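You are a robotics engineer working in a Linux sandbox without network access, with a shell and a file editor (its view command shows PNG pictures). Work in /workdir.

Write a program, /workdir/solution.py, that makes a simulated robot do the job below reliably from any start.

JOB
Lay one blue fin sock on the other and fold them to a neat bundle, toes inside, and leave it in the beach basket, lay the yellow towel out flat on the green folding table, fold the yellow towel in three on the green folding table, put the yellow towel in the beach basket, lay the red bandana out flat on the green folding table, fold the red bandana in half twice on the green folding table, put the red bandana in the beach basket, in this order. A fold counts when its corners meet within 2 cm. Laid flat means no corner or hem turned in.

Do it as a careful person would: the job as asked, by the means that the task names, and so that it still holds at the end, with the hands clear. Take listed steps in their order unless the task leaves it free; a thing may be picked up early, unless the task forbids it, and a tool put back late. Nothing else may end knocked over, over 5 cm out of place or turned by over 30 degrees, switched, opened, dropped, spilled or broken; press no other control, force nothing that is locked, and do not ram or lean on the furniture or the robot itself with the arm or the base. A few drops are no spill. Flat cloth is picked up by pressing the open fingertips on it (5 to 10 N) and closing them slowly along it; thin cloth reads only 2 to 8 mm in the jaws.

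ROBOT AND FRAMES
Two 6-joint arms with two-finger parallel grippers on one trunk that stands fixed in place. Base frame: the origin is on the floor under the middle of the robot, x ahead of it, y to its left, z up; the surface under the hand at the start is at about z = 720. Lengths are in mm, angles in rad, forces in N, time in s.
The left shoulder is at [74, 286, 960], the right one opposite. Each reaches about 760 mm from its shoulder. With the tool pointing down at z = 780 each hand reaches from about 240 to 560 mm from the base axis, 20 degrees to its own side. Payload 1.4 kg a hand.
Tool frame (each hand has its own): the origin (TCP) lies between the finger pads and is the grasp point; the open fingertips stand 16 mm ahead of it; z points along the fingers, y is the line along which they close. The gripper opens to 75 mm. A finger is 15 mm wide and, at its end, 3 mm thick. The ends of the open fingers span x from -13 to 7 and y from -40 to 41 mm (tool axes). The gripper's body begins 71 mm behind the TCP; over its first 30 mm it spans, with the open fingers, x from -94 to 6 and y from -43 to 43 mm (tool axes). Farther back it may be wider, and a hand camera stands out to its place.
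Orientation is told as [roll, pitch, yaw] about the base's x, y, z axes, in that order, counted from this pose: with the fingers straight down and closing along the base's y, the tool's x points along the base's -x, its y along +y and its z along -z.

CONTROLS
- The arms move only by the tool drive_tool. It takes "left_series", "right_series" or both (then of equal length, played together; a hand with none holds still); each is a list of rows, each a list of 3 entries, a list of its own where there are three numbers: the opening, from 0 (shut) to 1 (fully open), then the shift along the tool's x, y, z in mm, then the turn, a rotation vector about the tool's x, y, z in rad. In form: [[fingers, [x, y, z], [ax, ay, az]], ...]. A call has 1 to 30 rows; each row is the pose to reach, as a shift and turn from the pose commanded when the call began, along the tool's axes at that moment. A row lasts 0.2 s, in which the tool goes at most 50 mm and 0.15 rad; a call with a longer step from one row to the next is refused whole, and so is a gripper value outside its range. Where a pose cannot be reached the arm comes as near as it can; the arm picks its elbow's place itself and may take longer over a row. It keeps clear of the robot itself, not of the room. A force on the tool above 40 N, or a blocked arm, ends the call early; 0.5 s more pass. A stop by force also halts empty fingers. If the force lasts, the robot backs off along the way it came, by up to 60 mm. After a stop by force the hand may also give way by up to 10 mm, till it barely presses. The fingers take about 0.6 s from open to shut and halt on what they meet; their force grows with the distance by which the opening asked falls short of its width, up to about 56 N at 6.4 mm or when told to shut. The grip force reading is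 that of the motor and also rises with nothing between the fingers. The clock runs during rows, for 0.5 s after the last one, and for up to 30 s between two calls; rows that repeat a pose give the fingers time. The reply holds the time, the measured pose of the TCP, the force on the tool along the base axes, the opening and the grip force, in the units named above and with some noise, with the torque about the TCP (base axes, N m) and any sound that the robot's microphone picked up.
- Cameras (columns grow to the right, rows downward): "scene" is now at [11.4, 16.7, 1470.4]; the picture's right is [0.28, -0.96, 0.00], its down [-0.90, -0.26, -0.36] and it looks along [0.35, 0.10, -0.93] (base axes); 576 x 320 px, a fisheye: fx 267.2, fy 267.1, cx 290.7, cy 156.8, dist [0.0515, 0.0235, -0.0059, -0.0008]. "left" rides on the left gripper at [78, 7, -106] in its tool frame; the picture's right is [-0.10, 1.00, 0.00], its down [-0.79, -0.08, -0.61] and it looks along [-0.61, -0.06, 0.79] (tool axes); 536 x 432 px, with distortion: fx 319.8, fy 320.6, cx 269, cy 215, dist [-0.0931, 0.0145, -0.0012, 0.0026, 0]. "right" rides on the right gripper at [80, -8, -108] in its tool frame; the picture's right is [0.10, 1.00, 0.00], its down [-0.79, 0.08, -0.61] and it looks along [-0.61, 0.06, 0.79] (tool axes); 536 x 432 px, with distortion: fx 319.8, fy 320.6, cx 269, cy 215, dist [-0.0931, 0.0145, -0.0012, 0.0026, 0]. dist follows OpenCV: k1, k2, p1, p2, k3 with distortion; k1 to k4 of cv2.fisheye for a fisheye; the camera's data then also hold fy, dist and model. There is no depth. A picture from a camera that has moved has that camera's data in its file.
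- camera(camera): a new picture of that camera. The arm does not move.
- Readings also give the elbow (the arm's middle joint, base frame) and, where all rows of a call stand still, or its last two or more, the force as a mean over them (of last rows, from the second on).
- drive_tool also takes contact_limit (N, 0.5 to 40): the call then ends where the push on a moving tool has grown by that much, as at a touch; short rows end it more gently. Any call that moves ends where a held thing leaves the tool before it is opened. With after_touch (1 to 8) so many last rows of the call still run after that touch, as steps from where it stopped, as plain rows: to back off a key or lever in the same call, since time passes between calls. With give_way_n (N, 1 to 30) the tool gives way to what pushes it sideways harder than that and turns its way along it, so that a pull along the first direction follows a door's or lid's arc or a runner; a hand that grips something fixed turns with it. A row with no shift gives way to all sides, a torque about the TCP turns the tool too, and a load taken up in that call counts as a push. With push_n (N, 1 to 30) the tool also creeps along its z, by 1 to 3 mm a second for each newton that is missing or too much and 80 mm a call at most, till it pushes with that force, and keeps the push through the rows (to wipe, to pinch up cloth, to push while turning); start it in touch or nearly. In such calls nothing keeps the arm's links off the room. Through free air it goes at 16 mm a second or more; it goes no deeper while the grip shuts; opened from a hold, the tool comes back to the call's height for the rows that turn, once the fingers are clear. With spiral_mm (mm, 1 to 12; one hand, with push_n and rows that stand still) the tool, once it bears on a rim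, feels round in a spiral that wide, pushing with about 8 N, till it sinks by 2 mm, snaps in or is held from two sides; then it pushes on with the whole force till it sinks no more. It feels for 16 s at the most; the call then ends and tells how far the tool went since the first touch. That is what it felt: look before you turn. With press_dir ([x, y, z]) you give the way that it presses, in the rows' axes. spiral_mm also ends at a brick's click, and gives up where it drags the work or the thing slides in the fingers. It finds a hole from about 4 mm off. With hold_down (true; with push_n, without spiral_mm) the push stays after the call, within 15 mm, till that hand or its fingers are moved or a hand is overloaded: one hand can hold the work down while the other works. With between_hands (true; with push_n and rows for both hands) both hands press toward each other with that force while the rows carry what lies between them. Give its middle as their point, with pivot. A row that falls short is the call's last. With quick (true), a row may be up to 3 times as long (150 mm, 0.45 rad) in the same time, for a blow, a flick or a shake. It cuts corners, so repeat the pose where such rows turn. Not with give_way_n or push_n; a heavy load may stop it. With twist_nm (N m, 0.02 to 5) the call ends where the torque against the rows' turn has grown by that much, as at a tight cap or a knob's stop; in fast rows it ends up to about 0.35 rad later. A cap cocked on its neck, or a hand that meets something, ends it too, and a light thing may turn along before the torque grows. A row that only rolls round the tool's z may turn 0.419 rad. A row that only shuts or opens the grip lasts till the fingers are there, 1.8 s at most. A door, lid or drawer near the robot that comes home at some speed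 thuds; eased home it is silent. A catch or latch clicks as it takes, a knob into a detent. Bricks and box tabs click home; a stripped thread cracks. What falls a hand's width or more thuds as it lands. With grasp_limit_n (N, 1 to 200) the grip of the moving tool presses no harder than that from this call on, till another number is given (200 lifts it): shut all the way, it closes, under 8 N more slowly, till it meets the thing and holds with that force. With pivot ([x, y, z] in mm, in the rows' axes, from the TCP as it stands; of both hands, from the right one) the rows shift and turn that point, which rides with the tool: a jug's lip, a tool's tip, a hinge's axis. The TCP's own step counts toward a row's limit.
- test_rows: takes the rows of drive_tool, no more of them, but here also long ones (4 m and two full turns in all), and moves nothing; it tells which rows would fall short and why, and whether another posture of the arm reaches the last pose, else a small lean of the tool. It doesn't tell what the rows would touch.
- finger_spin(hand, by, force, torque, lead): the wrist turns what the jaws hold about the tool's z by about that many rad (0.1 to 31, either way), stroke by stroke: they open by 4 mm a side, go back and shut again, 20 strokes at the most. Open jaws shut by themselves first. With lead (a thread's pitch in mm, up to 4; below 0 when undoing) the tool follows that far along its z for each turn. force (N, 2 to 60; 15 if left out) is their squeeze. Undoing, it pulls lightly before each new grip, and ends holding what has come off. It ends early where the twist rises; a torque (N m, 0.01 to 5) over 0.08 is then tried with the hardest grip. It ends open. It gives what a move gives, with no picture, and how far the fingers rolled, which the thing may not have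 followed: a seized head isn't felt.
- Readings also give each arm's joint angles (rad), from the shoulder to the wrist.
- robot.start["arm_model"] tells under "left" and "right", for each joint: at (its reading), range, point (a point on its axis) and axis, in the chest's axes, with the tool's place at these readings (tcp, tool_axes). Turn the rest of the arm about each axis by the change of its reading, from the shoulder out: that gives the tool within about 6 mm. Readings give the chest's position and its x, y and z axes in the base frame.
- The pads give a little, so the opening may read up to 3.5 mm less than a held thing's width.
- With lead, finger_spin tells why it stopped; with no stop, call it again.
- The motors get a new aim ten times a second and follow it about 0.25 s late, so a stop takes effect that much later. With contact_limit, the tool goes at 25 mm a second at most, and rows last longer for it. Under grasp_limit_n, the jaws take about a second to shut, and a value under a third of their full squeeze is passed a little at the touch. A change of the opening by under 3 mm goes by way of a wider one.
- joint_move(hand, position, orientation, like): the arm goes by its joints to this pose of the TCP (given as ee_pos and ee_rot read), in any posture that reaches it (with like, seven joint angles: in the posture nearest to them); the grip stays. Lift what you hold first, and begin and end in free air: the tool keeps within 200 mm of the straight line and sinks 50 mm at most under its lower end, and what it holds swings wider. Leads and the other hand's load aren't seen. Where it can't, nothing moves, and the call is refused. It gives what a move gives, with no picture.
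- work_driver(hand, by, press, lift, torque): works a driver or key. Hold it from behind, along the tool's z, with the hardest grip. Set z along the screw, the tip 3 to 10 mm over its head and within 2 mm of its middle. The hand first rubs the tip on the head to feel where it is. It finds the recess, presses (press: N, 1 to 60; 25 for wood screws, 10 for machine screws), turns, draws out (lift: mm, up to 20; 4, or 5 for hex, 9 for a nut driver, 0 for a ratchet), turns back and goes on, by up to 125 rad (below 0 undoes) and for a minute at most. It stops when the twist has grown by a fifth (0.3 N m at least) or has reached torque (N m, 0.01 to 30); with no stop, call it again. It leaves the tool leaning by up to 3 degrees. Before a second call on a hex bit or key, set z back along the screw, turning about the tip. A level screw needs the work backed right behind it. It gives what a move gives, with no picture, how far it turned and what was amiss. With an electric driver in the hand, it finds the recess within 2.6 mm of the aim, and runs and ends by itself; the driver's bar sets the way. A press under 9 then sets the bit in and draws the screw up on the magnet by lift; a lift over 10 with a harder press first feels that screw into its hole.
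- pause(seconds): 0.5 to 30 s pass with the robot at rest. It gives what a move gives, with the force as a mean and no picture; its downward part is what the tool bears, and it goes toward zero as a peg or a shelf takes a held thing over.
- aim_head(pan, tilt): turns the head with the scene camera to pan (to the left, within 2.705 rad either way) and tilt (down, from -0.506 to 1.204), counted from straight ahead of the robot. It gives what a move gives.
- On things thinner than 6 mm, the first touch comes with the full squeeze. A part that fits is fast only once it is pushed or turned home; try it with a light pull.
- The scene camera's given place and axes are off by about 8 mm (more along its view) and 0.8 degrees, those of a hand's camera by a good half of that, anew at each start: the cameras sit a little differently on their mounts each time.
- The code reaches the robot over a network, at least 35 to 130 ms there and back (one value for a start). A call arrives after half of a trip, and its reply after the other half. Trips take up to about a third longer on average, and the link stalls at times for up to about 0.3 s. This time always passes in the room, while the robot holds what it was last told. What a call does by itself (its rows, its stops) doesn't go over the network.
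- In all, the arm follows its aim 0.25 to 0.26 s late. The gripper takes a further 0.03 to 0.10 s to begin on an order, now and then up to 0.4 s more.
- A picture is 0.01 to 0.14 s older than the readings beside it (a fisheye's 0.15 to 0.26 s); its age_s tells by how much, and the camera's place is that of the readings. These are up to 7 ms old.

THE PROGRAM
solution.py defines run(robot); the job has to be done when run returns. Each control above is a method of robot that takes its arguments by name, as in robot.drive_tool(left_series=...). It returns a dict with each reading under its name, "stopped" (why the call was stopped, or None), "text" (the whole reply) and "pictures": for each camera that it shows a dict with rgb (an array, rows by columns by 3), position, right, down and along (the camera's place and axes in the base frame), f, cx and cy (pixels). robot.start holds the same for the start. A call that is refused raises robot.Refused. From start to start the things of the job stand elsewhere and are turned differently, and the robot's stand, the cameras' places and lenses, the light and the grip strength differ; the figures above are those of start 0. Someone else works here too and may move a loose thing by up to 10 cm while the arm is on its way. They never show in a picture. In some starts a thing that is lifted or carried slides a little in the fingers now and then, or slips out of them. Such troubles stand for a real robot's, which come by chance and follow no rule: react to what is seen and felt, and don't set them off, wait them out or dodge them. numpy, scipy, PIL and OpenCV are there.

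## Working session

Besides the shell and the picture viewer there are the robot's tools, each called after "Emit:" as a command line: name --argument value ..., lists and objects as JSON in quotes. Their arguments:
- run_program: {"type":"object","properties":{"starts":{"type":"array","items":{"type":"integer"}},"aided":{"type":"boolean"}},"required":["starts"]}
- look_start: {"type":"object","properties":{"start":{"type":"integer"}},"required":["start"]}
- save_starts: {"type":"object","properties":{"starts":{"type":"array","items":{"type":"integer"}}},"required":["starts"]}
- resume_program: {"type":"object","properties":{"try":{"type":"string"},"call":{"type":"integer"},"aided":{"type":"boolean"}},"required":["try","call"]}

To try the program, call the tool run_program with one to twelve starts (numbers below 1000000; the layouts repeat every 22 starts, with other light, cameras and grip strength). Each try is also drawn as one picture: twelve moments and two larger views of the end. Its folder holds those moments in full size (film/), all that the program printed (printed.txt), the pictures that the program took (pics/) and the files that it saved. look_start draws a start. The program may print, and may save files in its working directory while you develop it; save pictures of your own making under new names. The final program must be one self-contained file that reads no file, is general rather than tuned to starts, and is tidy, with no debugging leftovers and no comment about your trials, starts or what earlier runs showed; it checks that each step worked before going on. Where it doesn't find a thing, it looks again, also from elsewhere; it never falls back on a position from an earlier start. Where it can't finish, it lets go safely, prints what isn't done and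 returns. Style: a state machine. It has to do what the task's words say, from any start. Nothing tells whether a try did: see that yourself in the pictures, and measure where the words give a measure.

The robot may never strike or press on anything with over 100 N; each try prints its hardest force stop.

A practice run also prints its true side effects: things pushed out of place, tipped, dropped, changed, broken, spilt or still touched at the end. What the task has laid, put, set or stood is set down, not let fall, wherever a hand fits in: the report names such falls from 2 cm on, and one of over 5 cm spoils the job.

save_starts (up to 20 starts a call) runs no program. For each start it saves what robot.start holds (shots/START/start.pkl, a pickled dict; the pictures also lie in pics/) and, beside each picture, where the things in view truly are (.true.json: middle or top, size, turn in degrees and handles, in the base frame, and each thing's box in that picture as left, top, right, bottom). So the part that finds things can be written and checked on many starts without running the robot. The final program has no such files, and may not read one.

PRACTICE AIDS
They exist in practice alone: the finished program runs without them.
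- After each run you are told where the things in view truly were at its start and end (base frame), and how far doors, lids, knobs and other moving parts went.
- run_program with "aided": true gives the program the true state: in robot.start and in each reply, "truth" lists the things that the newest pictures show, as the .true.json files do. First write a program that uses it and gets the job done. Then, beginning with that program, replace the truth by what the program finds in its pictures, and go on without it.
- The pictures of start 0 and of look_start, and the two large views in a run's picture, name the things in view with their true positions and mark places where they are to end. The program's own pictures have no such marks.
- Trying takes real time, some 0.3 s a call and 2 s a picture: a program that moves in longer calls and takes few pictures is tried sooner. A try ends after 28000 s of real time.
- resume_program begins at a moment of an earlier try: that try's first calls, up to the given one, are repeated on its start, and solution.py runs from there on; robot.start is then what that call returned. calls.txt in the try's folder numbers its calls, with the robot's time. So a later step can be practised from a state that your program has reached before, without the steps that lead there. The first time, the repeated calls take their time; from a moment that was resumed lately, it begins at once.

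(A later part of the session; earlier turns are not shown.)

Emit:
run_program --starts '[0,1,3,7,10,4,2,6,8,14,20,11]' --aided true

```text
start 0: the program ran to its end; ended at 726 s after 461 calls; force stops 0; side effects: none; picture: runs/057_start0/film.png
truly, at the start (base frame, mm): beach basket top [550.0, 400.0, 724.0], turned 90.0 degrees; blue fin sock middle [570.0, -76.0, 723.0], its own corners (two of the hem, then the upper outer ends) [[721.0, -184.0, 726.0], [607.0, -1.0, 722.0], [384.0, -17.0, 723.0], [394.0, -92.0, 726.0]], the middle of its top edge [591.0, -97.0, 722.0], 100% lying open; blue fin sock middle [575.0, 100.0, 723.0], its own corners (two of the hem, then the upper outer ends) [[696.0, -41.0, 726.0], [630.0, 165.0, 722.0], [409.0, 203.0, 723.0], [401.0, 128.0, 726.0]], the middle of its top edge [591.0, 75.0, 722.0], 100% lying open; yellow towel middle [609.0, -442.0, 743.0], its own corners [[661.0, -484.0, 723.0], [571.0, -565.0, 723.0], [510.0, -502.0, 732.0], [709.0, -313.0, 764.0]], 27% lying open; green folding table top [450.0, -10.0, 720.0], turned 90.0 degrees; red bandana middle [309.0, -422.0, 751.0], its own corners [[268.0, -409.0, 721.0], [403.0, -319.0, 722.0], [260.0, -430.0, 799.0], [216.0, -546.0, 721.0]], 15% lying open
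truly, at the end (base frame, mm): beach basket top [550.0, 400.0, 724.0], turned 90.0 degrees; blue fin sock middle [669.0, 472.0, 743.0], its own corners (two of the hem, then the upper outer ends) [[630.0, 491.0, 749.0], [695.0, 529.0, 725.0], [722.0, 459.0, 762.0], [696.0, 405.0, 742.0]], the middle of its top edge [674.0, 442.0, 725.0], 39% lying open; yellow towel middle [532.0, 364.0, 738.0], its own corners [[684.0, 355.0, 736.0], [419.0, 472.0, 733.0], [401.0, 369.0, 733.0], [634.0, 274.0, 761.0]], 31% lying open; green folding table top [450.0, -10.0, 720.0], turned 90.0 degrees; red bandana middle [441.0, 3.0, 723.0], its own corners [[239.0, -91.0, 721.0], [240.0, -93.0, 729.0], [635.0, -103.0, 721.0], [653.0, -85.0, 721.0]], 49% lying open; middle sliding door middle [81.0, 688.0, 1032.0], slid to 950.0 (shut 0.0, open 950.0); beach basket middle [550.0, 400.0, 740.0], turned 90.0 degrees; inner sliding door middle [86.0, 728.0, 1032.0], slid to 1900.0 (shut 0.0, open 1900.0)
truly, parts that move: middle sliding door slides from 0 (shut) to 950 (open) mm: 950 at the start, 950 to 950 on the way, 950 at the end; inner sliding door slides from 0 (shut) to 1900 (open) mm: 1900 at the start, 1900 to 1900 on the way, 1900 at the end; jaw of the second pink peg turns from 0 (shut) to 17 (open) degrees: -0 at the start, -0 to -0 on the way, -0 at the end; jaw of the third green peg turns from 0 (shut) to 17 (open) degrees: -0 at the start, -0 to -0 on the way, -0 at the end
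Setback: a move fell short: out of reach
Setback: a move fell short: out of reach

start 1: the program ran to its end; ended at 672 s after 419 calls; force stops 0; side effects: bandana is still touched; picture: runs/057_start1/film.png
truly, at the start (base frame, mm): beach basket top [400.0, -350.0, 724.0], turned -90.0 degrees; blue fin sock middle [380.0, 126.0, 723.0], its own corners (two of the hem, then the upper outer ends) [[229.0, 234.0, 726.0], [343.0, 50.0, 722.0], [566.0, 67.0, 723.0], [556.0, 142.0, 726.0]], the middle of its top edge [359.0, 147.0, 722.0], 100% lying open; blue fin sock middle [375.0, -51.0, 723.0], its own corners (two of the hem, then the upper outer ends) [[254.0, 91.0, 726.0], [320.0, -115.0, 722.0], [541.0, -153.0, 723.0], [549.0, -78.0, 726.0]], the middle of its top edge [359.0, -25.0, 722.0], 100% lying open; yellow towel middle [301.0, 445.0, 742.0], its own corners [[244.0, 471.0, 723.0], [305.0, 576.0, 723.0], [368.0, 528.0, 730.0], [267.0, 289.0, 726.0]], 26% lying open; green folding table top [500.0, 60.0, 720.0], turned -90.0 degrees; red bandana middle [640.0, 426.0, 751.0], its own corners [[671.0, 416.0, 721.0], [542.0, 327.0, 721.0], [695.0, 416.0, 721.0], [683.0, 566.0, 721.0]], 14% lying open; beach basket middle [400.0, -350.0, 740.0], turned -90.0 degrees
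truly, at the end (base frame, mm): yellow towel middle [387.0, -316.0, 737.0], its own corners [[268.0, -425.0, 733.0], [529.0, -329.0, 742.0], [496.0, -227.0, 762.0], [257.0, -297.0, 732.0]], 32% lying open; green folding table top [500.0, 60.0, 720.0], turned -90.0 degrees; red bandana middle [454.0, 86.0, 748.0], its own corners [[539.0, 303.0, 721.0], [410.0, 53.0, 721.0], [340.0, -35.0, 887.0], [435.0, -8.0, 721.0]], 28% lying open; beach basket middle [396.0, -353.0, 740.0], turned -89.0 degrees
truly, parts that move: middle sliding door slides from 0 (shut) to 950 (open) mm: 950 at the start, 950 to 950 on the way, 950 at the end; inner sliding door slides from 0 (shut) to 1900 (open) mm: 1900 at the start, 1900 to 1900 on the way, 1900 at the end
Setback: a move fell short: stopped in row 17 (left hand): the held thing left the tool; the commanded pose is now the measured one
Setback: a move fell short: stopped in row 9 (left hand): the arm was blocked; the commanded pose is now the measured one
Setback: the bandana is not where it was seen
Setback: the bandana is not where it was seen
Setback: a move fell short: stopped in row 8 (left hand): the arm was blocked; the commanded pose is now the measured one

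start 3: the program ran to its end; ended at 694 s after 444 calls; force stops 0; side effects: none; picture: runs/057_start3/film.png
truly, at the start (base frame, mm): beach basket top [400.0, -750.0, 724.0], turned -90.0 degrees; blue fin sock middle [380.0, -274.0, 723.0], its own corners (two of the hem, then the upper outer ends) [[229.0, -166.0, 726.0], [343.0, -349.0, 722.0], [566.0, -333.0, 723.0], [556.0, -258.0, 726.0]], the middle of its top edge [359.0, -253.0, 722.0], 100% lying open; blue fin sock middle [375.0, -450.0, 723.0], its own corners (two of the hem, then the upper outer ends) [[254.0, -309.0, 726.0], [320.0, -515.0, 722.0], [541.0, -553.0, 723.0], [549.0, -478.0, 726.0]], the middle of its top edge [359.0, -425.0, 722.0], 100% lying open; yellow towel middle [385.0, 47.0, 743.0], its own corners [[337.0, 82.0, 723.0], [421.0, 166.0, 724.0], [466.0, 114.0, 732.0], [256.0, -19.0, 723.0]], 25% lying open; green folding table top [500.0, -340.0, 720.0], turned -90.0 degrees; red bandana middle [653.0, 96.0, 750.0], its own corners [[682.0, 99.0, 721.0], [614.0, -46.0, 726.0], [714.0, 96.0, 721.0], [679.0, 241.0, 721.0]], 14% lying open
truly, at the end (base frame, mm): blue fin sock middle [314.0, -691.0, 742.0], its own corners (two of the hem, then the upper outer ends) [[339.0, -708.0, 747.0], [305.0, -749.0, 725.0], [247.0, -674.0, 748.0], [282.0, -625.0, 733.0]], the middle of its top edge [330.0, -661.0, 725.0], 37% lying open; blue fin sock middle [307.0, -704.0, 740.0], its own corners (two of the hem, then the upper outer ends) [[339.0, -739.0, 749.0], [295.0, -759.0, 725.0], [234.0, -688.0, 729.0], [274.0, -647.0, 726.0]], the middle of its top edge [322.0, -672.0, 729.0], 37% lying open; yellow towel middle [439.0, -740.0, 739.0],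 its own corners [[592.0, -735.0, 738.0], [332.0, -846.0, 733.0], [373.0, -709.0, 728.0], [532.0, -634.0, 753.0]], 30% lying open; green folding table top [500.0, -340.0, 720.0], turned -90.0 degrees; red bandana middle [398.0, 16.0, 722.0], its own corners [[531.0, 270.0, 723.0], [567.0, -85.0, 721.0], [247.0, -229.0, 721.0], [216.0, 136.0, 762.0]], 93% lying open; beach basket middle [400.0, -750.0, 740.0], turned -90.0 degrees

start 7: the program ran to its end; ended at 726 s after 447 calls; force stops 0; side effects: none; picture: runs/057_start7/film.png
truly, at the start (base frame, mm): beach basket top [476.0, -513.0, 724.0], turned -88.0 degrees; blue fin sock middle [430.0, -24.0, 723.0], its own corners (two of the hem, then the upper outer ends) [[279.0, 84.0, 726.0], [393.0, -100.0, 722.0], [616.0, -83.0, 723.0], [606.0, -8.0, 726.0]], the middle of its top edge [409.0, -3.0, 722.0], 100% lying open; blue fin sock middle [425.0, -201.0, 723.0], its own corners (two of the hem, then the upper outer ends) [[304.0, -59.0, 726.0], [370.0, -265.0, 722.0], [591.0, -303.0, 723.0], [599.0, -228.0, 726.0]], the middle of its top edge [409.0, -175.0, 722.0], 100% lying open; yellow towel middle [428.0, 295.0, 743.0], its own corners [[371.0, 310.0, 723.0], [415.0, 423.0, 725.0], [483.0, 387.0, 731.0], [349.0, 160.0, 756.0]], 24% lying open; green folding table top [550.0, -90.0, 720.0], turned -90.0 degrees; red bandana middle [726.0, 331.0, 750.0], its own corners [[748.0, 333.0, 721.0], [645.0, 210.0, 721.0], [787.0, 319.0, 723.0], [783.0, 450.0, 721.0]], 15% lying open
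truly, at the end (base frame, mm): beach basket top [476.0, -513.0, 724.0], turned -88.0 degrees; blue fin sock middle [612.0, -575.0, 746.0], its own corners (two of the hem, then the upper outer ends) [[625.0, -586.0, 764.0], [637.0, -632.0, 725.0], [551.0, -588.0, 751.0], [561.0, -528.0, 733.0]], the middle of its top edge [623.0, -539.0, 726.0], 33% lying open; blue fin sock middle [613.0, -578.0, 745.0], its own corners (two of the hem, then the upper outer ends) [[623.0, -583.0, 763.0], [628.0, -631.0, 727.0], [545.0, -592.0, 731.0], [578.0, -541.0, 725.0]], the middle of its top edge [616.0, -540.0, 730.0], 31% lying open; yellow towel middle [448.0, 36.0, 723.0], its own corners [[309.0, -214.0, 727.0], [606.0, -205.0, 723.0], [574.0, 292.0, 723.0], [279.0, 267.0, 725.0]], 99% lying open; green folding table top [550.0, -90.0, 720.0], turned -90.0 degrees; red bandana middle [723.0, 331.0, 749.0], its own corners [[748.0, 333.0, 721.0], [610.0, 221.0, 721.0], [786.0, 318.0, 723.0], [783.0, 449.0, 721.0]], 16% lying open; beach basket middle [476.0, -513.0, 740.0], turned -88.0 degrees
truly, parts that move: middle sliding door slides from 0 (shut) to 950 (open) mm: 950 at the start, 950 to 950 on the way, 950 at the end; inner sliding door slides from 0 (shut) to 1900 (open) mm: 1900 at the start, 1900 to 1900 on the way, 1900 at the end

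start 10: the program ran to its end; ended at 771 s after 499 calls; force stops 0; side effects: none; picture: runs/057_start10/film.png
truly, at the start (base frame, mm): beach basket top [430.0, -433.0, 724.0], turned 95.0 degrees; blue fin sock middle [380.0, 26.0, 723.0], its own corners (two of the hem, then the upper outer ends) [[229.0, 134.0, 726.0], [343.0, -49.0, 722.0], [566.0, -33.0, 723.0], [556.0, 42.0, 726.0]], the middle of its top edge [359.0, 47.0, 722.0], 100% lying open; blue fin sock middle [375.0, -150.0, 723.0], its own corners (two of the hem, then the upper outer ends) [[254.0, -9.0, 726.0], [320.0, -215.0, 722.0], [541.0, -253.0, 723.0], [549.0, -178.0, 726.0]], the middle of its top edge [359.0, -125.0, 722.0], 100% lying open; yellow towel middle [305.0, 377.0, 743.0], its own corners [[246.0, 403.0, 723.0], [316.0, 511.0, 723.0], [367.0, 453.0, 729.0], [214.0, 265.0, 754.0]], 26% lying open; green folding table top [500.0, -40.0, 720.0], turned -90.0 degrees; red bandana middle [618.0, 401.0, 751.0], its own corners [[635.0, 414.0, 721.0], [557.0, 276.0, 723.0], [682.0, 418.0, 742.0], [634.0, 536.0, 721.0]], 14% lying open
truly, at the end (base frame, mm): beach basket top [430.0, -433.0, 724.0], turned 95.0 degrees; blue fin sock middle [532.0, -476.0, 740.0], its own corners (two of the hem, then the upper outer ends) [[561.0, -477.0, 739.0], [527.0, -536.0, 725.0], [491.0, -518.0, 753.0], [487.0, -462.0, 762.0]], the middle of its top edge [518.0, -441.0, 725.0], 39% lying open; blue fin sock middle [529.0, -468.0, 738.0], its own corners (two of the hem, then the upper outer ends) [[564.0, -462.0, 745.0], [515.0, -526.0, 730.0], [460.0, -501.0, 750.0], [494.0, -460.0, 758.0]], the middle of its top edge [512.0, -431.0, 727.0], 38%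 lying open; yellow towel middle [482.0, 14.0, 723.0], its own corners [[231.0, 151.0, 723.0], [240.0, -135.0, 731.0], [730.0, -130.0, 727.0], [724.0, 164.0, 723.0]], 100% lying open; green folding table top [500.0, -40.0, 720.0], turned -90.0 degrees; red bandana middle [618.0, 401.0, 751.0], its own corners [[635.0, 414.0, 721.0], [557.0, 276.0, 723.0], [682.0, 418.0, 742.0], [634.0, 536.0, 721.0]], 14% lying open; beach basket middle [430.0, -433.0, 740.0], turned 95.0 degrees
truly, parts that move: middle sliding door slides from 0 (shut) to 950 (open) mm: 950 at the start, 950 to 950 on the way, 950 at the end
Setback: a move fell short: out of reach
Setback: a move fell short: out of reach
Setback: a move fell short: out of reach
Setback: a move fell short: out of reach
Setback: a move fell short: out of reach
Setback: a move fell short: out of reach
Setback: a move fell short: out of reach
Setback: a move fell short: out of reach
Setback: a move fell short: out of reach
Setback: a move fell short: out of reach

start 4: the program ran to its end; ended at 653 s after 398 calls; force stops 0; side effects: bandana is still touched; picture: runs/057_start4/film.png
truly, at the start (base frame, mm): beach basket top [562.0, -427.0, 724.0], turned -94.0 degrees; blue fin sock middle [380.0, 26.0, 723.0], its own corners (two of the hem, then the upper outer ends) [[229.0, 134.0, 726.0], [343.0, -50.0, 722.0], [566.0, -33.0, 723.0], [556.0, 42.0, 726.0]], the middle of its top edge [359.0, 47.0, 722.0], 100% lying open; blue fin sock middle [375.0, -151.0, 723.0], its own corners (two of the hem, then the upper outer ends) [[254.0, -9.0, 726.0], [320.0, -215.0, 722.0], [541.0, -253.0, 723.0], [549.0, -178.0, 726.0]], the middle of its top edge [359.0, -125.0, 722.0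], 100% lying open; yellow towel middle [327.0, 296.0, 741.0], its own corners [[275.0, 336.0, 723.0], [360.0, 420.0, 724.0], [409.0, 360.0, 731.0], [205.0, 237.0, 723.0]], 26% lying open; green folding table top [500.0, -40.0, 720.0], turned -90.0 degrees; red bandana middle [604.0, 299.0, 749.0], its own corners [[623.0, 312.0, 721.0], [528.0, 172.0, 731.0], [669.0, 329.0, 733.0], [685.0, 436.0, 721.0]], 15% lying open
truly, at the end (base frame, mm): blue fin sock middle [673.0, -516.0, 747.0], its own corners (two of the hem, then the upper outer ends) [[693.0, -520.0, 765.0], [681.0, -577.0, 759.0], [602.0, -493.0, 747.0], [634.0, -461.0, 729.0]], the middle of its top edge [687.0, -502.0, 725.0], 39% lying open; blue fin sock middle [674.0, -515.0, 743.0], its own corners (two of the hem, then the upper outer ends) [[711.0, -526.0, 757.0], [675.0, -563.0, 758.0], [613.0, -514.0, 726.0], [636.0, -476.0, 726.0]], the middle of its top edge [688.0, -494.0, 726.0], 33% lying open; yellow towel middle [539.0, -411.0, 741.0], its own corners [[517.0, -385.0, 727.0], [633.0, -313.0, 754.0], [671.0, -428.0, 733.0], [426.0, -459.0, 729.0]], 26% lying open; green folding table top [500.0, -40.0, 720.0], turned -90.0 degrees; red bandana middle [383.0, 26.0, 723.0], its own corners [[231.0, -153.0, 736.0], [586.0, -138.0, 721.0], [535.0, 235.0, 745.0], [242.0, 161.0, 750.0]], 85% lying open; beach basket middle [562.0, -427.0, 740.0], turned -94.0 degrees
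truly, parts that move: middle sliding door slides from 0 (shut) to 950 (open) mm: 950 at the start, 950 to 950 on the way, 950 at the end; inner sliding door slides from 0 (shut) to 1900 (open) mm: 1900 at the start, 1900 to 1900 on the way, 1900 at the end; jaw of the third orange peg turns from 0 (shut) to 17 (open) degrees: -0 at the start, -0 to -0 on the way, -0 at the end

start 2: the program ran to its end; ended at 782 s after 468 calls; force stops 0; side effects: bandana is still touched; picture: runs/057_start2/film.png
truly, at the start (base frame, mm): beach basket top [493.0, -573.0, 724.0], turned 88.0 degrees; blue fin sock middle [380.0, -74.0, 723.0], its own corners (two of the hem, then the upper outer ends) [[229.0, 34.0, 726.0], [343.0, -149.0, 722.0], [566.0, -133.0, 723.0], [556.0, -58.0, 726.0]], the middle of its top edge [359.0, -53.0, 722.0], 100% lying open; blue fin sock middle [375.0, -250.0, 723.0], its own corners (two of the hem, then the upper outer ends) [[254.0, -109.0, 726.0], [320.0, -315.0, 722.0], [541.0, -353.0, 723.0], [549.0, -278.0, 726.0]], the middle of its top edge [359.0, -225.0, 722.0], 100% lying open; yellow towel middle [361.0, 273.0, 741.0], its own corners [[310.0, 315.0, 723.0], [405.0, 405.0, 723.0], [453.0, 337.0, 735.0], [295.0, 128.0, 726.0]], 27% lying open; green folding table top [500.0, -140.0, 720.0], turned -90.0 degrees; red bandana middle [662.0, 245.0, 749.0], its own corners [[684.0, 237.0, 721.0], [556.0, 154.0, 721.0], [733.0, 237.0, 721.0], [753.0, 361.0, 740.0]], 14% lying open
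truly, at the end (base frame, mm): beach basket top [493.0, -573.0, 724.0], turned 88.0 degrees; blue fin sock middle [618.0, -640.0, 742.0], its own corners (two of the hem, then the upper outer ends) [[636.0, -635.0, 750.0], [606.0, -698.0, 755.0], [583.0, -647.0, 753.0], [569.0, -596.0, 739.0]], the middle of its top edge [628.0, -615.0, 726.0], 34% lying open; blue fin sock middle [622.0, -638.0, 741.0], its own corners (two of the hem, then the upper outer ends) [[648.0, -632.0, 739.0], [598.0, -693.0, 752.0], [574.0, -677.0, 746.0], [566.0, -613.0, 728.0]], the middle of its top edge [615.0, -609.0, 725.0], 29% lying open; yellow towel middle [316.0, 372.0, 744.0], its own corners [[366.0, 465.0, 705.0], [372.0, 415.0, 723.0], [336.0, 439.0, 746.0], [366.0, 212.0, 742.0]], 21% lying open; green folding table top [500.0, -140.0, 720.0], turned -90.0 degrees; red bandana middle [433.0, 36.0, 723.0], its own corners [[226.0, -156.0, 721.0], [594.0, -126.0, 721.0], [621.0, 216.0, 730.0], [247.0, 139.0, 721.0]], 91% lying open
truly, parts that move: middle sliding door slides from 0 (shut) to 950 (open) mm: 950 at the start, 950 to 950 on the way, 950 at the end; inner sliding door slides from 0 (shut) to 1900 (open) mm: 1900 at the start, 1900 to 1900 on the way, 1900 at the end
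Setback: a move fell short: out of reach
Setback: a move fell short: stopped in row 7 (left hand): the held thing left the tool; the commanded pose is now the measured one
Setback: a move fell short: out of reach
Setback: a move fell short: out of reach

start 6: the program ran to its end; ended at 738 s after 458 calls; force stops 0; side effects: bandana is still touched; picture: runs/057_start6/film.png
truly, at the start (base frame, mm): beach basket top [477.0, -447.0, 724.0], turned -92.0 degrees; blue fin sock middle [380.0, 26.0, 723.0], its own corners (two of the hem, then the upper outer ends) [[229.0, 134.0, 726.0], [343.0, -50.0, 722.0], [566.0, -33.0, 723.0], [556.0, 42.0, 726.0]], the middle of its top edge [359.0, 47.0, 722.0], 100% lying open; blue fin sock middle [375.0, -151.0, 723.0], its own corners (two of the hem, then the upper outer ends) [[254.0, -9.0, 726.0], [320.0, -215.0, 722.0], [541.0, -253.0, 723.0], [549.0, -178.0, 726.0]], the middle of its top edge [359.0, -125.0, 722.0], 100% lying open; yellow towel middle [391.0, 384.0, 742.0], its own corners [[342.0, 403.0, 723.0], [410.0, 524.0, 723.0], [455.0, 465.0, 731.0], [322.0, 236.0, 734.0]], 25% lying open; green folding table top [500.0, -40.0, 720.0], turned -90.0 degrees; red bandana middle [680.0, 348.0, 756.0], its own corners [[709.0, 350.0, 721.0], [583.0, 249.0, 729.0], [731.0, 330.0, 728.0], [754.0, 475.0, 721.0]], 13% lying open
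truly, at the end (base frame, mm): beach basket top [477.0, -447.0, 724.0], turned -92.0 degrees; blue fin sock middle [617.0, -513.0, 744.0], its own corners (two of the hem, then the upper outer ends) [[636.0, -510.0, 759.0], [630.0, -576.0, 725.0], [558.0, -534.0, 746.0], [561.0, -470.0, 746.0]], the middle of its top edge [610.0, -483.0, 725.0], 38% lying open; blue fin sock middle [617.0, -506.0, 742.0], its own corners (two of the hem, then the upper outer ends) [[644.0, -510.0, 763.0], [635.0, -563.0, 731.0], [550.0, -526.0, 729.0], [564.0, -472.0, 726.0]], the middle of its top edge [609.0, -475.0, 728.0], 37% lying open; yellow towel middle [325.0, 451.0, 748.0], its own corners [[338.0, 494.0, 723.0], [381.0, 475.0, 735.0], [353.0, 484.0, 762.0], [292.0, 366.0, 726.0]], 18% lying open; green folding table top [500.0, -40.0, 720.0], turned -90.0 degrees; red bandana middle [444.0, -10.0, 1068.0], its own corners [[450.0, 172.0, 1244.0], [446.0, 184.0, 874.0], [409.0, -213.0, 869.0], [430.0, -181.0, 1255.0]], 12% lying open
truly, parts that move: middle sliding door slides from 0 (shut) to 950 (open) mm: 950 at the start, 950 to 950 on the way, 950 at the end; inner sliding door slides from 0 (shut) to 1900 (open) mm: 1900 at the start, 1900 to 1900 on the way, 1900 at the end; jaw of the third orange peg turns from 0 (shut) to 17 (open) degrees: -0 at the start, -0 to -0 on the way, -0 at the end
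Setback: a move fell short: out of reach

start 8: the program ran to its end; ended at 17 s after 24 calls; force stops 0; side effects: none; picture: runs/057_start8/film.png
truly, at the start (base frame, mm): beach basket top [450.0, -500.0, 724.0], turned -90.0 degrees; blue fin sock middle [430.0, -24.0, 723.0], its own corners (two of the hem, then the upper outer ends) [[279.0, 84.0, 726.0], [393.0, -100.0, 722.0], [616.0, -83.0, 723.0], [606.0, -8.0, 726.0]], the middle of its top edge [409.0, -3.0, 722.0], 100% lying open; blue fin sock middle [425.0, -201.0, 723.0], its own corners (two of the hem, then the upper outer ends) [[304.0, -59.0, 726.0], [370.0, -265.0, 722.0], [591.0, -303.0, 723.0], [599.0, -228.0, 726.0]], the middle of its top edge [409.0, -175.0, 722.0], 100% lying open; yellow towel middle [338.0, 275.0, 742.0], its own corners [[303.0, 317.0, 723.0], [410.0, 385.0, 728.0], [433.0, 310.0, 730.0], [192.0, 248.0, 748.0]], 25% lying open; green folding table top [550.0, -90.0, 720.0], turned -90.0 degrees; red bandana middle [657.0, 267.0, 744.0], its own corners [[672.0, 261.0, 721.0], [541.0, 163.0, 725.0], [691.0, 250.0, 721.0], [753.0, 366.0, 721.0]], 19% lying open
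truly, at the end (base frame, mm): beach basket top [450.0, -500.0, 724.0], turned -90.0 degrees; blue fin sock middle [430.0, -24.0, 723.0], its own corners (two of the hem, then the upper outer ends) [[279.0, 84.0, 726.0], [393.0, -100.0, 722.0], [616.0, -83.0, 723.0], [606.0, -8.0, 726.0]], the middle of its top edge [409.0, -3.0, 722.0], 100% lying open; blue fin sock middle [425.0, -201.0, 723.0], its own corners (two of the hem, then the upper outer ends) [[304.0, -59.0, 726.0], [370.0, -265.0, 722.0], [591.0, -303.0, 723.0], [599.0, -228.0, 726.0]], the middle of its top edge [409.0, -175.0, 722.0], 100% lying open; yellow towel middle [338.0, 275.0, 742.0], its own corners [[303.0, 317.0, 723.0], [410.0, 385.0, 728.0], [433.0, 310.0, 730.0], [192.0, 248.0, 748.0]], 25% lying open; green folding table top [550.0, -90.0, 720.0], turned -90.0 degrees; red bandana middle [657.0, 267.0, 744.0], its own corners [[672.0, 261.0, 721.0], [541.0, 163.0, 725.0], [691.0, 250.0, 721.0], [753.0, 366.0, 721.0]], 19% lying open; beach basket middle [450.0, -500.0, 740.0], turned -90.0 degrees
Setback: no sock lies flat by itself
Setback: no sock lies flat by itself
Setback: no sock lies flat by itself
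Setback: no sock lies flat by itself
Setback: no sock lies flat by itself
Setback: no sock lies flat by itself
Setback: no sock lies flat by itself
Setback: no sock lies flat by itself
Setback: no sock lies flat by itself
Setback: no sock lies flat by itself

start 14: the program ran to its end; ended at 760 s after 486 calls; force stops 0; side effects: bandana is still touched; picture: runs/057_start14/film.png
truly, at the start (base frame, mm): beach basket top [390.0, -473.0, 724.0], turned 90.0 degrees; blue fin sock middle [380.0, 26.0, 723.0], its own corners (two of the hem, then the upper outer ends) [[229.0, 134.0, 726.0], [343.0, -49.0, 722.0], [566.0, -33.0, 723.0], [556.0, 42.0, 726.0]], the middle of its top edge [359.0, 47.0, 722.0], 100% lying open; blue fin sock middle [375.0, -150.0, 723.0], its own corners (two of the hem, then the upper outer ends) [[254.0, -9.0, 726.0], [320.0, -215.0, 722.0], [541.0, -253.0, 723.0], [549.0, -178.0, 726.0]], the middle of its top edge [359.0, -125.0, 722.0], 100% lying open; yellow towel middle [283.0, 346.0, 742.0], its own corners [[235.0, 385.0, 723.0], [328.0, 464.0, 724.0], [380.0, 411.0, 734.0], [218.0, 207.0, 727.0]], 26% lying open; green folding table top [500.0, -40.0, 720.0], turned -90.0 degrees; red bandana middle [571.0, 309.0, 749.0], its own corners [[593.0, 307.0, 721.0], [491.0, 185.0, 722.0], [617.0, 322.0, 721.0], [634.0, 451.0, 721.0]], 15% lying open
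truly, at the end (base frame, mm): yellow towel middle [301.0, 459.0, 746.0], its own corners [[291.0, 510.0, 746.0], [316.0, 573.0, 679.0], [356.0, 499.0, 736.0], [277.0, 389.0, 724.0]], 19% lying open; green folding table top [500.0, -40.0, 720.0], turned -90.0 degrees; red bandana middle [404.0, -27.0, 724.0], its own corners [[240.0, 186.0, 721.0], [634.0, 123.0, 723.0], [529.0, -270.0, 724.0], [213.0, -165.0, 744.0]], 81% lying open; beach basket middle [390.0, -473.0, 740.0], turned 90.0 degrees
truly, parts that move: middle sliding door slides from 0 (shut) to 950 (open) mm: 950 at the start, 950 to 950 on the way, 950 at the end; inner sliding door slides from 0 (shut) to 1900 (open) mm: 1900 at the start, 1900 to 1900 on the way, 1900 at the end

start 20: the program ran to its end; ended at 401 s after 272 calls; force stops 0; side effects: none; picture: runs/057_start20/film.png
truly, at the start (base frame, mm): beach basket top [400.0, -550.0, 724.0], turned -90.0 degrees; blue fin sock middle [380.0, -74.0, 723.0], its own corners (two of the hem, then the upper outer ends) [[229.0, 34.0, 726.0], [343.0, -149.0, 722.0], [566.0, -133.0, 723.0], [556.0, -58.0, 726.0]], the middle of its top edge [359.0, -53.0, 722.0], 100% lying open; blue fin sock middle [375.0, -250.0, 723.0], its own corners (two of the hem, then the upper outer ends) [[254.0, -109.0, 726.0], [320.0, -315.0, 722.0], [541.0, -353.0, 723.0], [549.0, -278.0, 726.0]], the middle of its top edge [359.0, -225.0, 722.0], 100% lying open; yellow towel middle [291.0, 246.0, 741.0], its own corners [[247.0, 288.0, 723.0], [345.0, 362.0, 723.0], [383.0, 293.0, 732.0], [153.0, 191.0, 731.0]], 28% lying open; green folding table top [500.0, -140.0, 720.0], turned -90.0 degrees; red bandana middle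 [570.0, 242.0, 742.0], its own corners [[569.0, 250.0, 721.0], [473.0, 127.0, 724.0], [643.0, 222.0, 728.0], [616.0, 394.0, 725.0]], 23% lying open
truly, at the end (base frame, mm): beach basket top [400.0, -550.0, 724.0], turned -90.0 degrees; blue fin sock middle [503.0, -627.0, 744.0], its own corners (two of the hem, then the upper outer ends) [[503.0, -617.0, 758.0], [527.0, -679.0, 731.0], [460.0, -683.0, 742.0], [448.0, -625.0, 726.0]], the middle of its top edge [494.0, -596.0, 730.0], 32% lying open; blue fin sock middle [508.0, -630.0, 741.0], its own corners (two of the hem, then the upper outer ends) [[514.0, -608.0, 744.0], [536.0, -682.0, 734.0], [465.0, -669.0, 726.0], [465.0, -635.0, 725.0]], the middle of its top edge [487.0, -602.0, 741.0], 31% lying open; yellow towel middle [326.0, 368.0, 745.0], its own corners [[330.0, 455.0, 723.0], [383.0, 408.0, 723.0], [354.0, 419.0, 728.0], [288.0, 283.0, 723.0]], 21% lying open; green folding table top [500.0, -140.0, 720.0], turned -90.0 degrees; red bandana middle [407.0, -542.0, 731.0], its own corners [[515.0, -445.0, 728.0], [517.0, -443.0, 726.0], [503.0, -469.0, 731.0], [504.0, -464.0, 728.0]], 25% lying open; beach basket middle [400.0, -550.0, 740.0], turned -90.0 degrees
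truly, parts that move: middle sliding door slides from 0 (shut) to 950 (open) mm: 950 at the start, 950 to 950 on the way, 950 at the end

start 11: the program ran to its end; ended at 724 s after 436 calls; force stops 1, the hardest at 40 N; side effects: bandana is still touched; picture: runs/057_start11/film.png
truly, at the start (base frame, mm): beach basket top [400.0, -450.0, 724.0], turned -90.0 degrees; blue fin sock middle [380.0, 26.0, 723.0], its own corners (two of the hem, then the upper outer ends) [[229.0, 134.0, 726.0], [343.0, -50.0, 722.0], [566.0, -33.0, 723.0], [556.0, 42.0, 726.0]], the middle of its top edge [359.0, 47.0, 722.0], 100% lying open; blue fin sock middle [375.0, -151.0, 723.0], its own corners (two of the hem, then the upper outer ends) [[254.0, -9.0, 726.0], [320.0, -215.0, 722.0], [541.0, -253.0, 723.0], [549.0, -178.0, 726.0]], the middle of its top edge [359.0, -125.0, 722.0], 100% lying open; yellow towel middle [371.0, 385.0, 742.0], its own corners [[331.0, 431.0, 723.0], [430.0, 495.0, 723.0], [468.0, 427.0, 732.0], [237.0, 355.0, 723.0]], 26% lying open; green folding table top [500.0, -40.0, 720.0], turned -90.0 degrees; red bandana middle [637.0, 309.0, 747.0], its own corners [[650.0, 316.0, 721.0], [589.0, 158.0, 728.0], [738.0, 309.0, 721.0], [660.0, 460.0, 725.0]], 17% lying open
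truly, at the end (base frame, mm): blue fin sock middle [511.0, -532.0, 743.0], its own corners (two of the hem, then the upper outer ends) [[533.0, -536.0, 754.0], [512.0, -590.0, 748.0], [445.0, -523.0, 755.0], [469.0, -467.0, 740.0]], the middle of its top edge [510.0, -508.0, 725.0], 43% lying open; blue fin sock middle [511.0, -532.0, 740.0], its own corners (two of the hem, then the upper outer ends) [[541.0, -532.0, 751.0], [504.0, -590.0, 748.0], [440.0, -525.0, 731.0], [463.0, -479.0, 726.0]], the middle of its top edge [505.0, -502.0, 727.0], 40% lying open; yellow towel middle [312.0, 469.0, 746.0], its own corners [[260.0, 524.0, 723.0], [356.0, 532.0, 723.0], [396.0, 411.0, 743.0], [391.0, 513.0, 723.0]], 21% lying open; green folding table top [500.0, -40.0, 720.0], turned -90.0 degrees; red bandana middle [472.0, 19.0, 721.0], its own corners [[683.0, 196.0, 739.0], [308.0, 202.0, 721.0], [256.0, -172.0, 727.0], [643.0, -168.0, 745.0]], 98% lying open; beach basket middle [400.0, -450.0, 740.0], turned -90.0 degrees
truly, parts that move: middle sliding door slides from 0 (shut) to 950 (open) mm: 950 at the start, 950 to 950 on the way, 950 at the end
Setback: a move fell short: stopped in row 3 (left hand): the force on the tool passed its limit at 40 N (the readings are from after the stop); the commanded pose is now the measured one
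```

```bash
cd /workdir; ls; ls runs 2>/dev/null | tail -15; ls -d */057* 057* 2>/dev/null; wc -l src/*.py; cat dev/lg
```

```text
dev
pics
runs
shots
solution.py
src
start0
tmp
056_start3
056_start4
056_start5
057_start0
057_start1
057_start10
057_start11
057_start14
057_start2
057_start20
057_start3
057_start4
057_start6
057_start7
057_start8
runs/057_start0
runs/057_start1
runs/057_start10
runs/057_start11
runs/057_start14
runs/057_start2
runs/057_start20
runs/057_start3
runs/057_start4
runs/057_start6
runs/057_start7
runs/057_start8
   248 src/a_geometry.py
   251 src/b_vision.py
   232 src/c_rig.py
    98 src/d_calib.py
   217 src/e_plan.py
   345 src/f_bench.py
   151 src/g_cloth.py
    65 src/h_socks.py
   410 src/i_spread.py
   143 src/j_socks.py
   177 src/k_fold.py
    65 src/l_job.py
  2402 total
#!/bin/sh
sed -E 's/array\(//g; s/np\.float64\(//g; s/\.([], ])/\1/g; s/ +/ /g; s/\[ /[/g; s/[(),'"'"']//g' "$@" | cut -c1-${W:-260}
```

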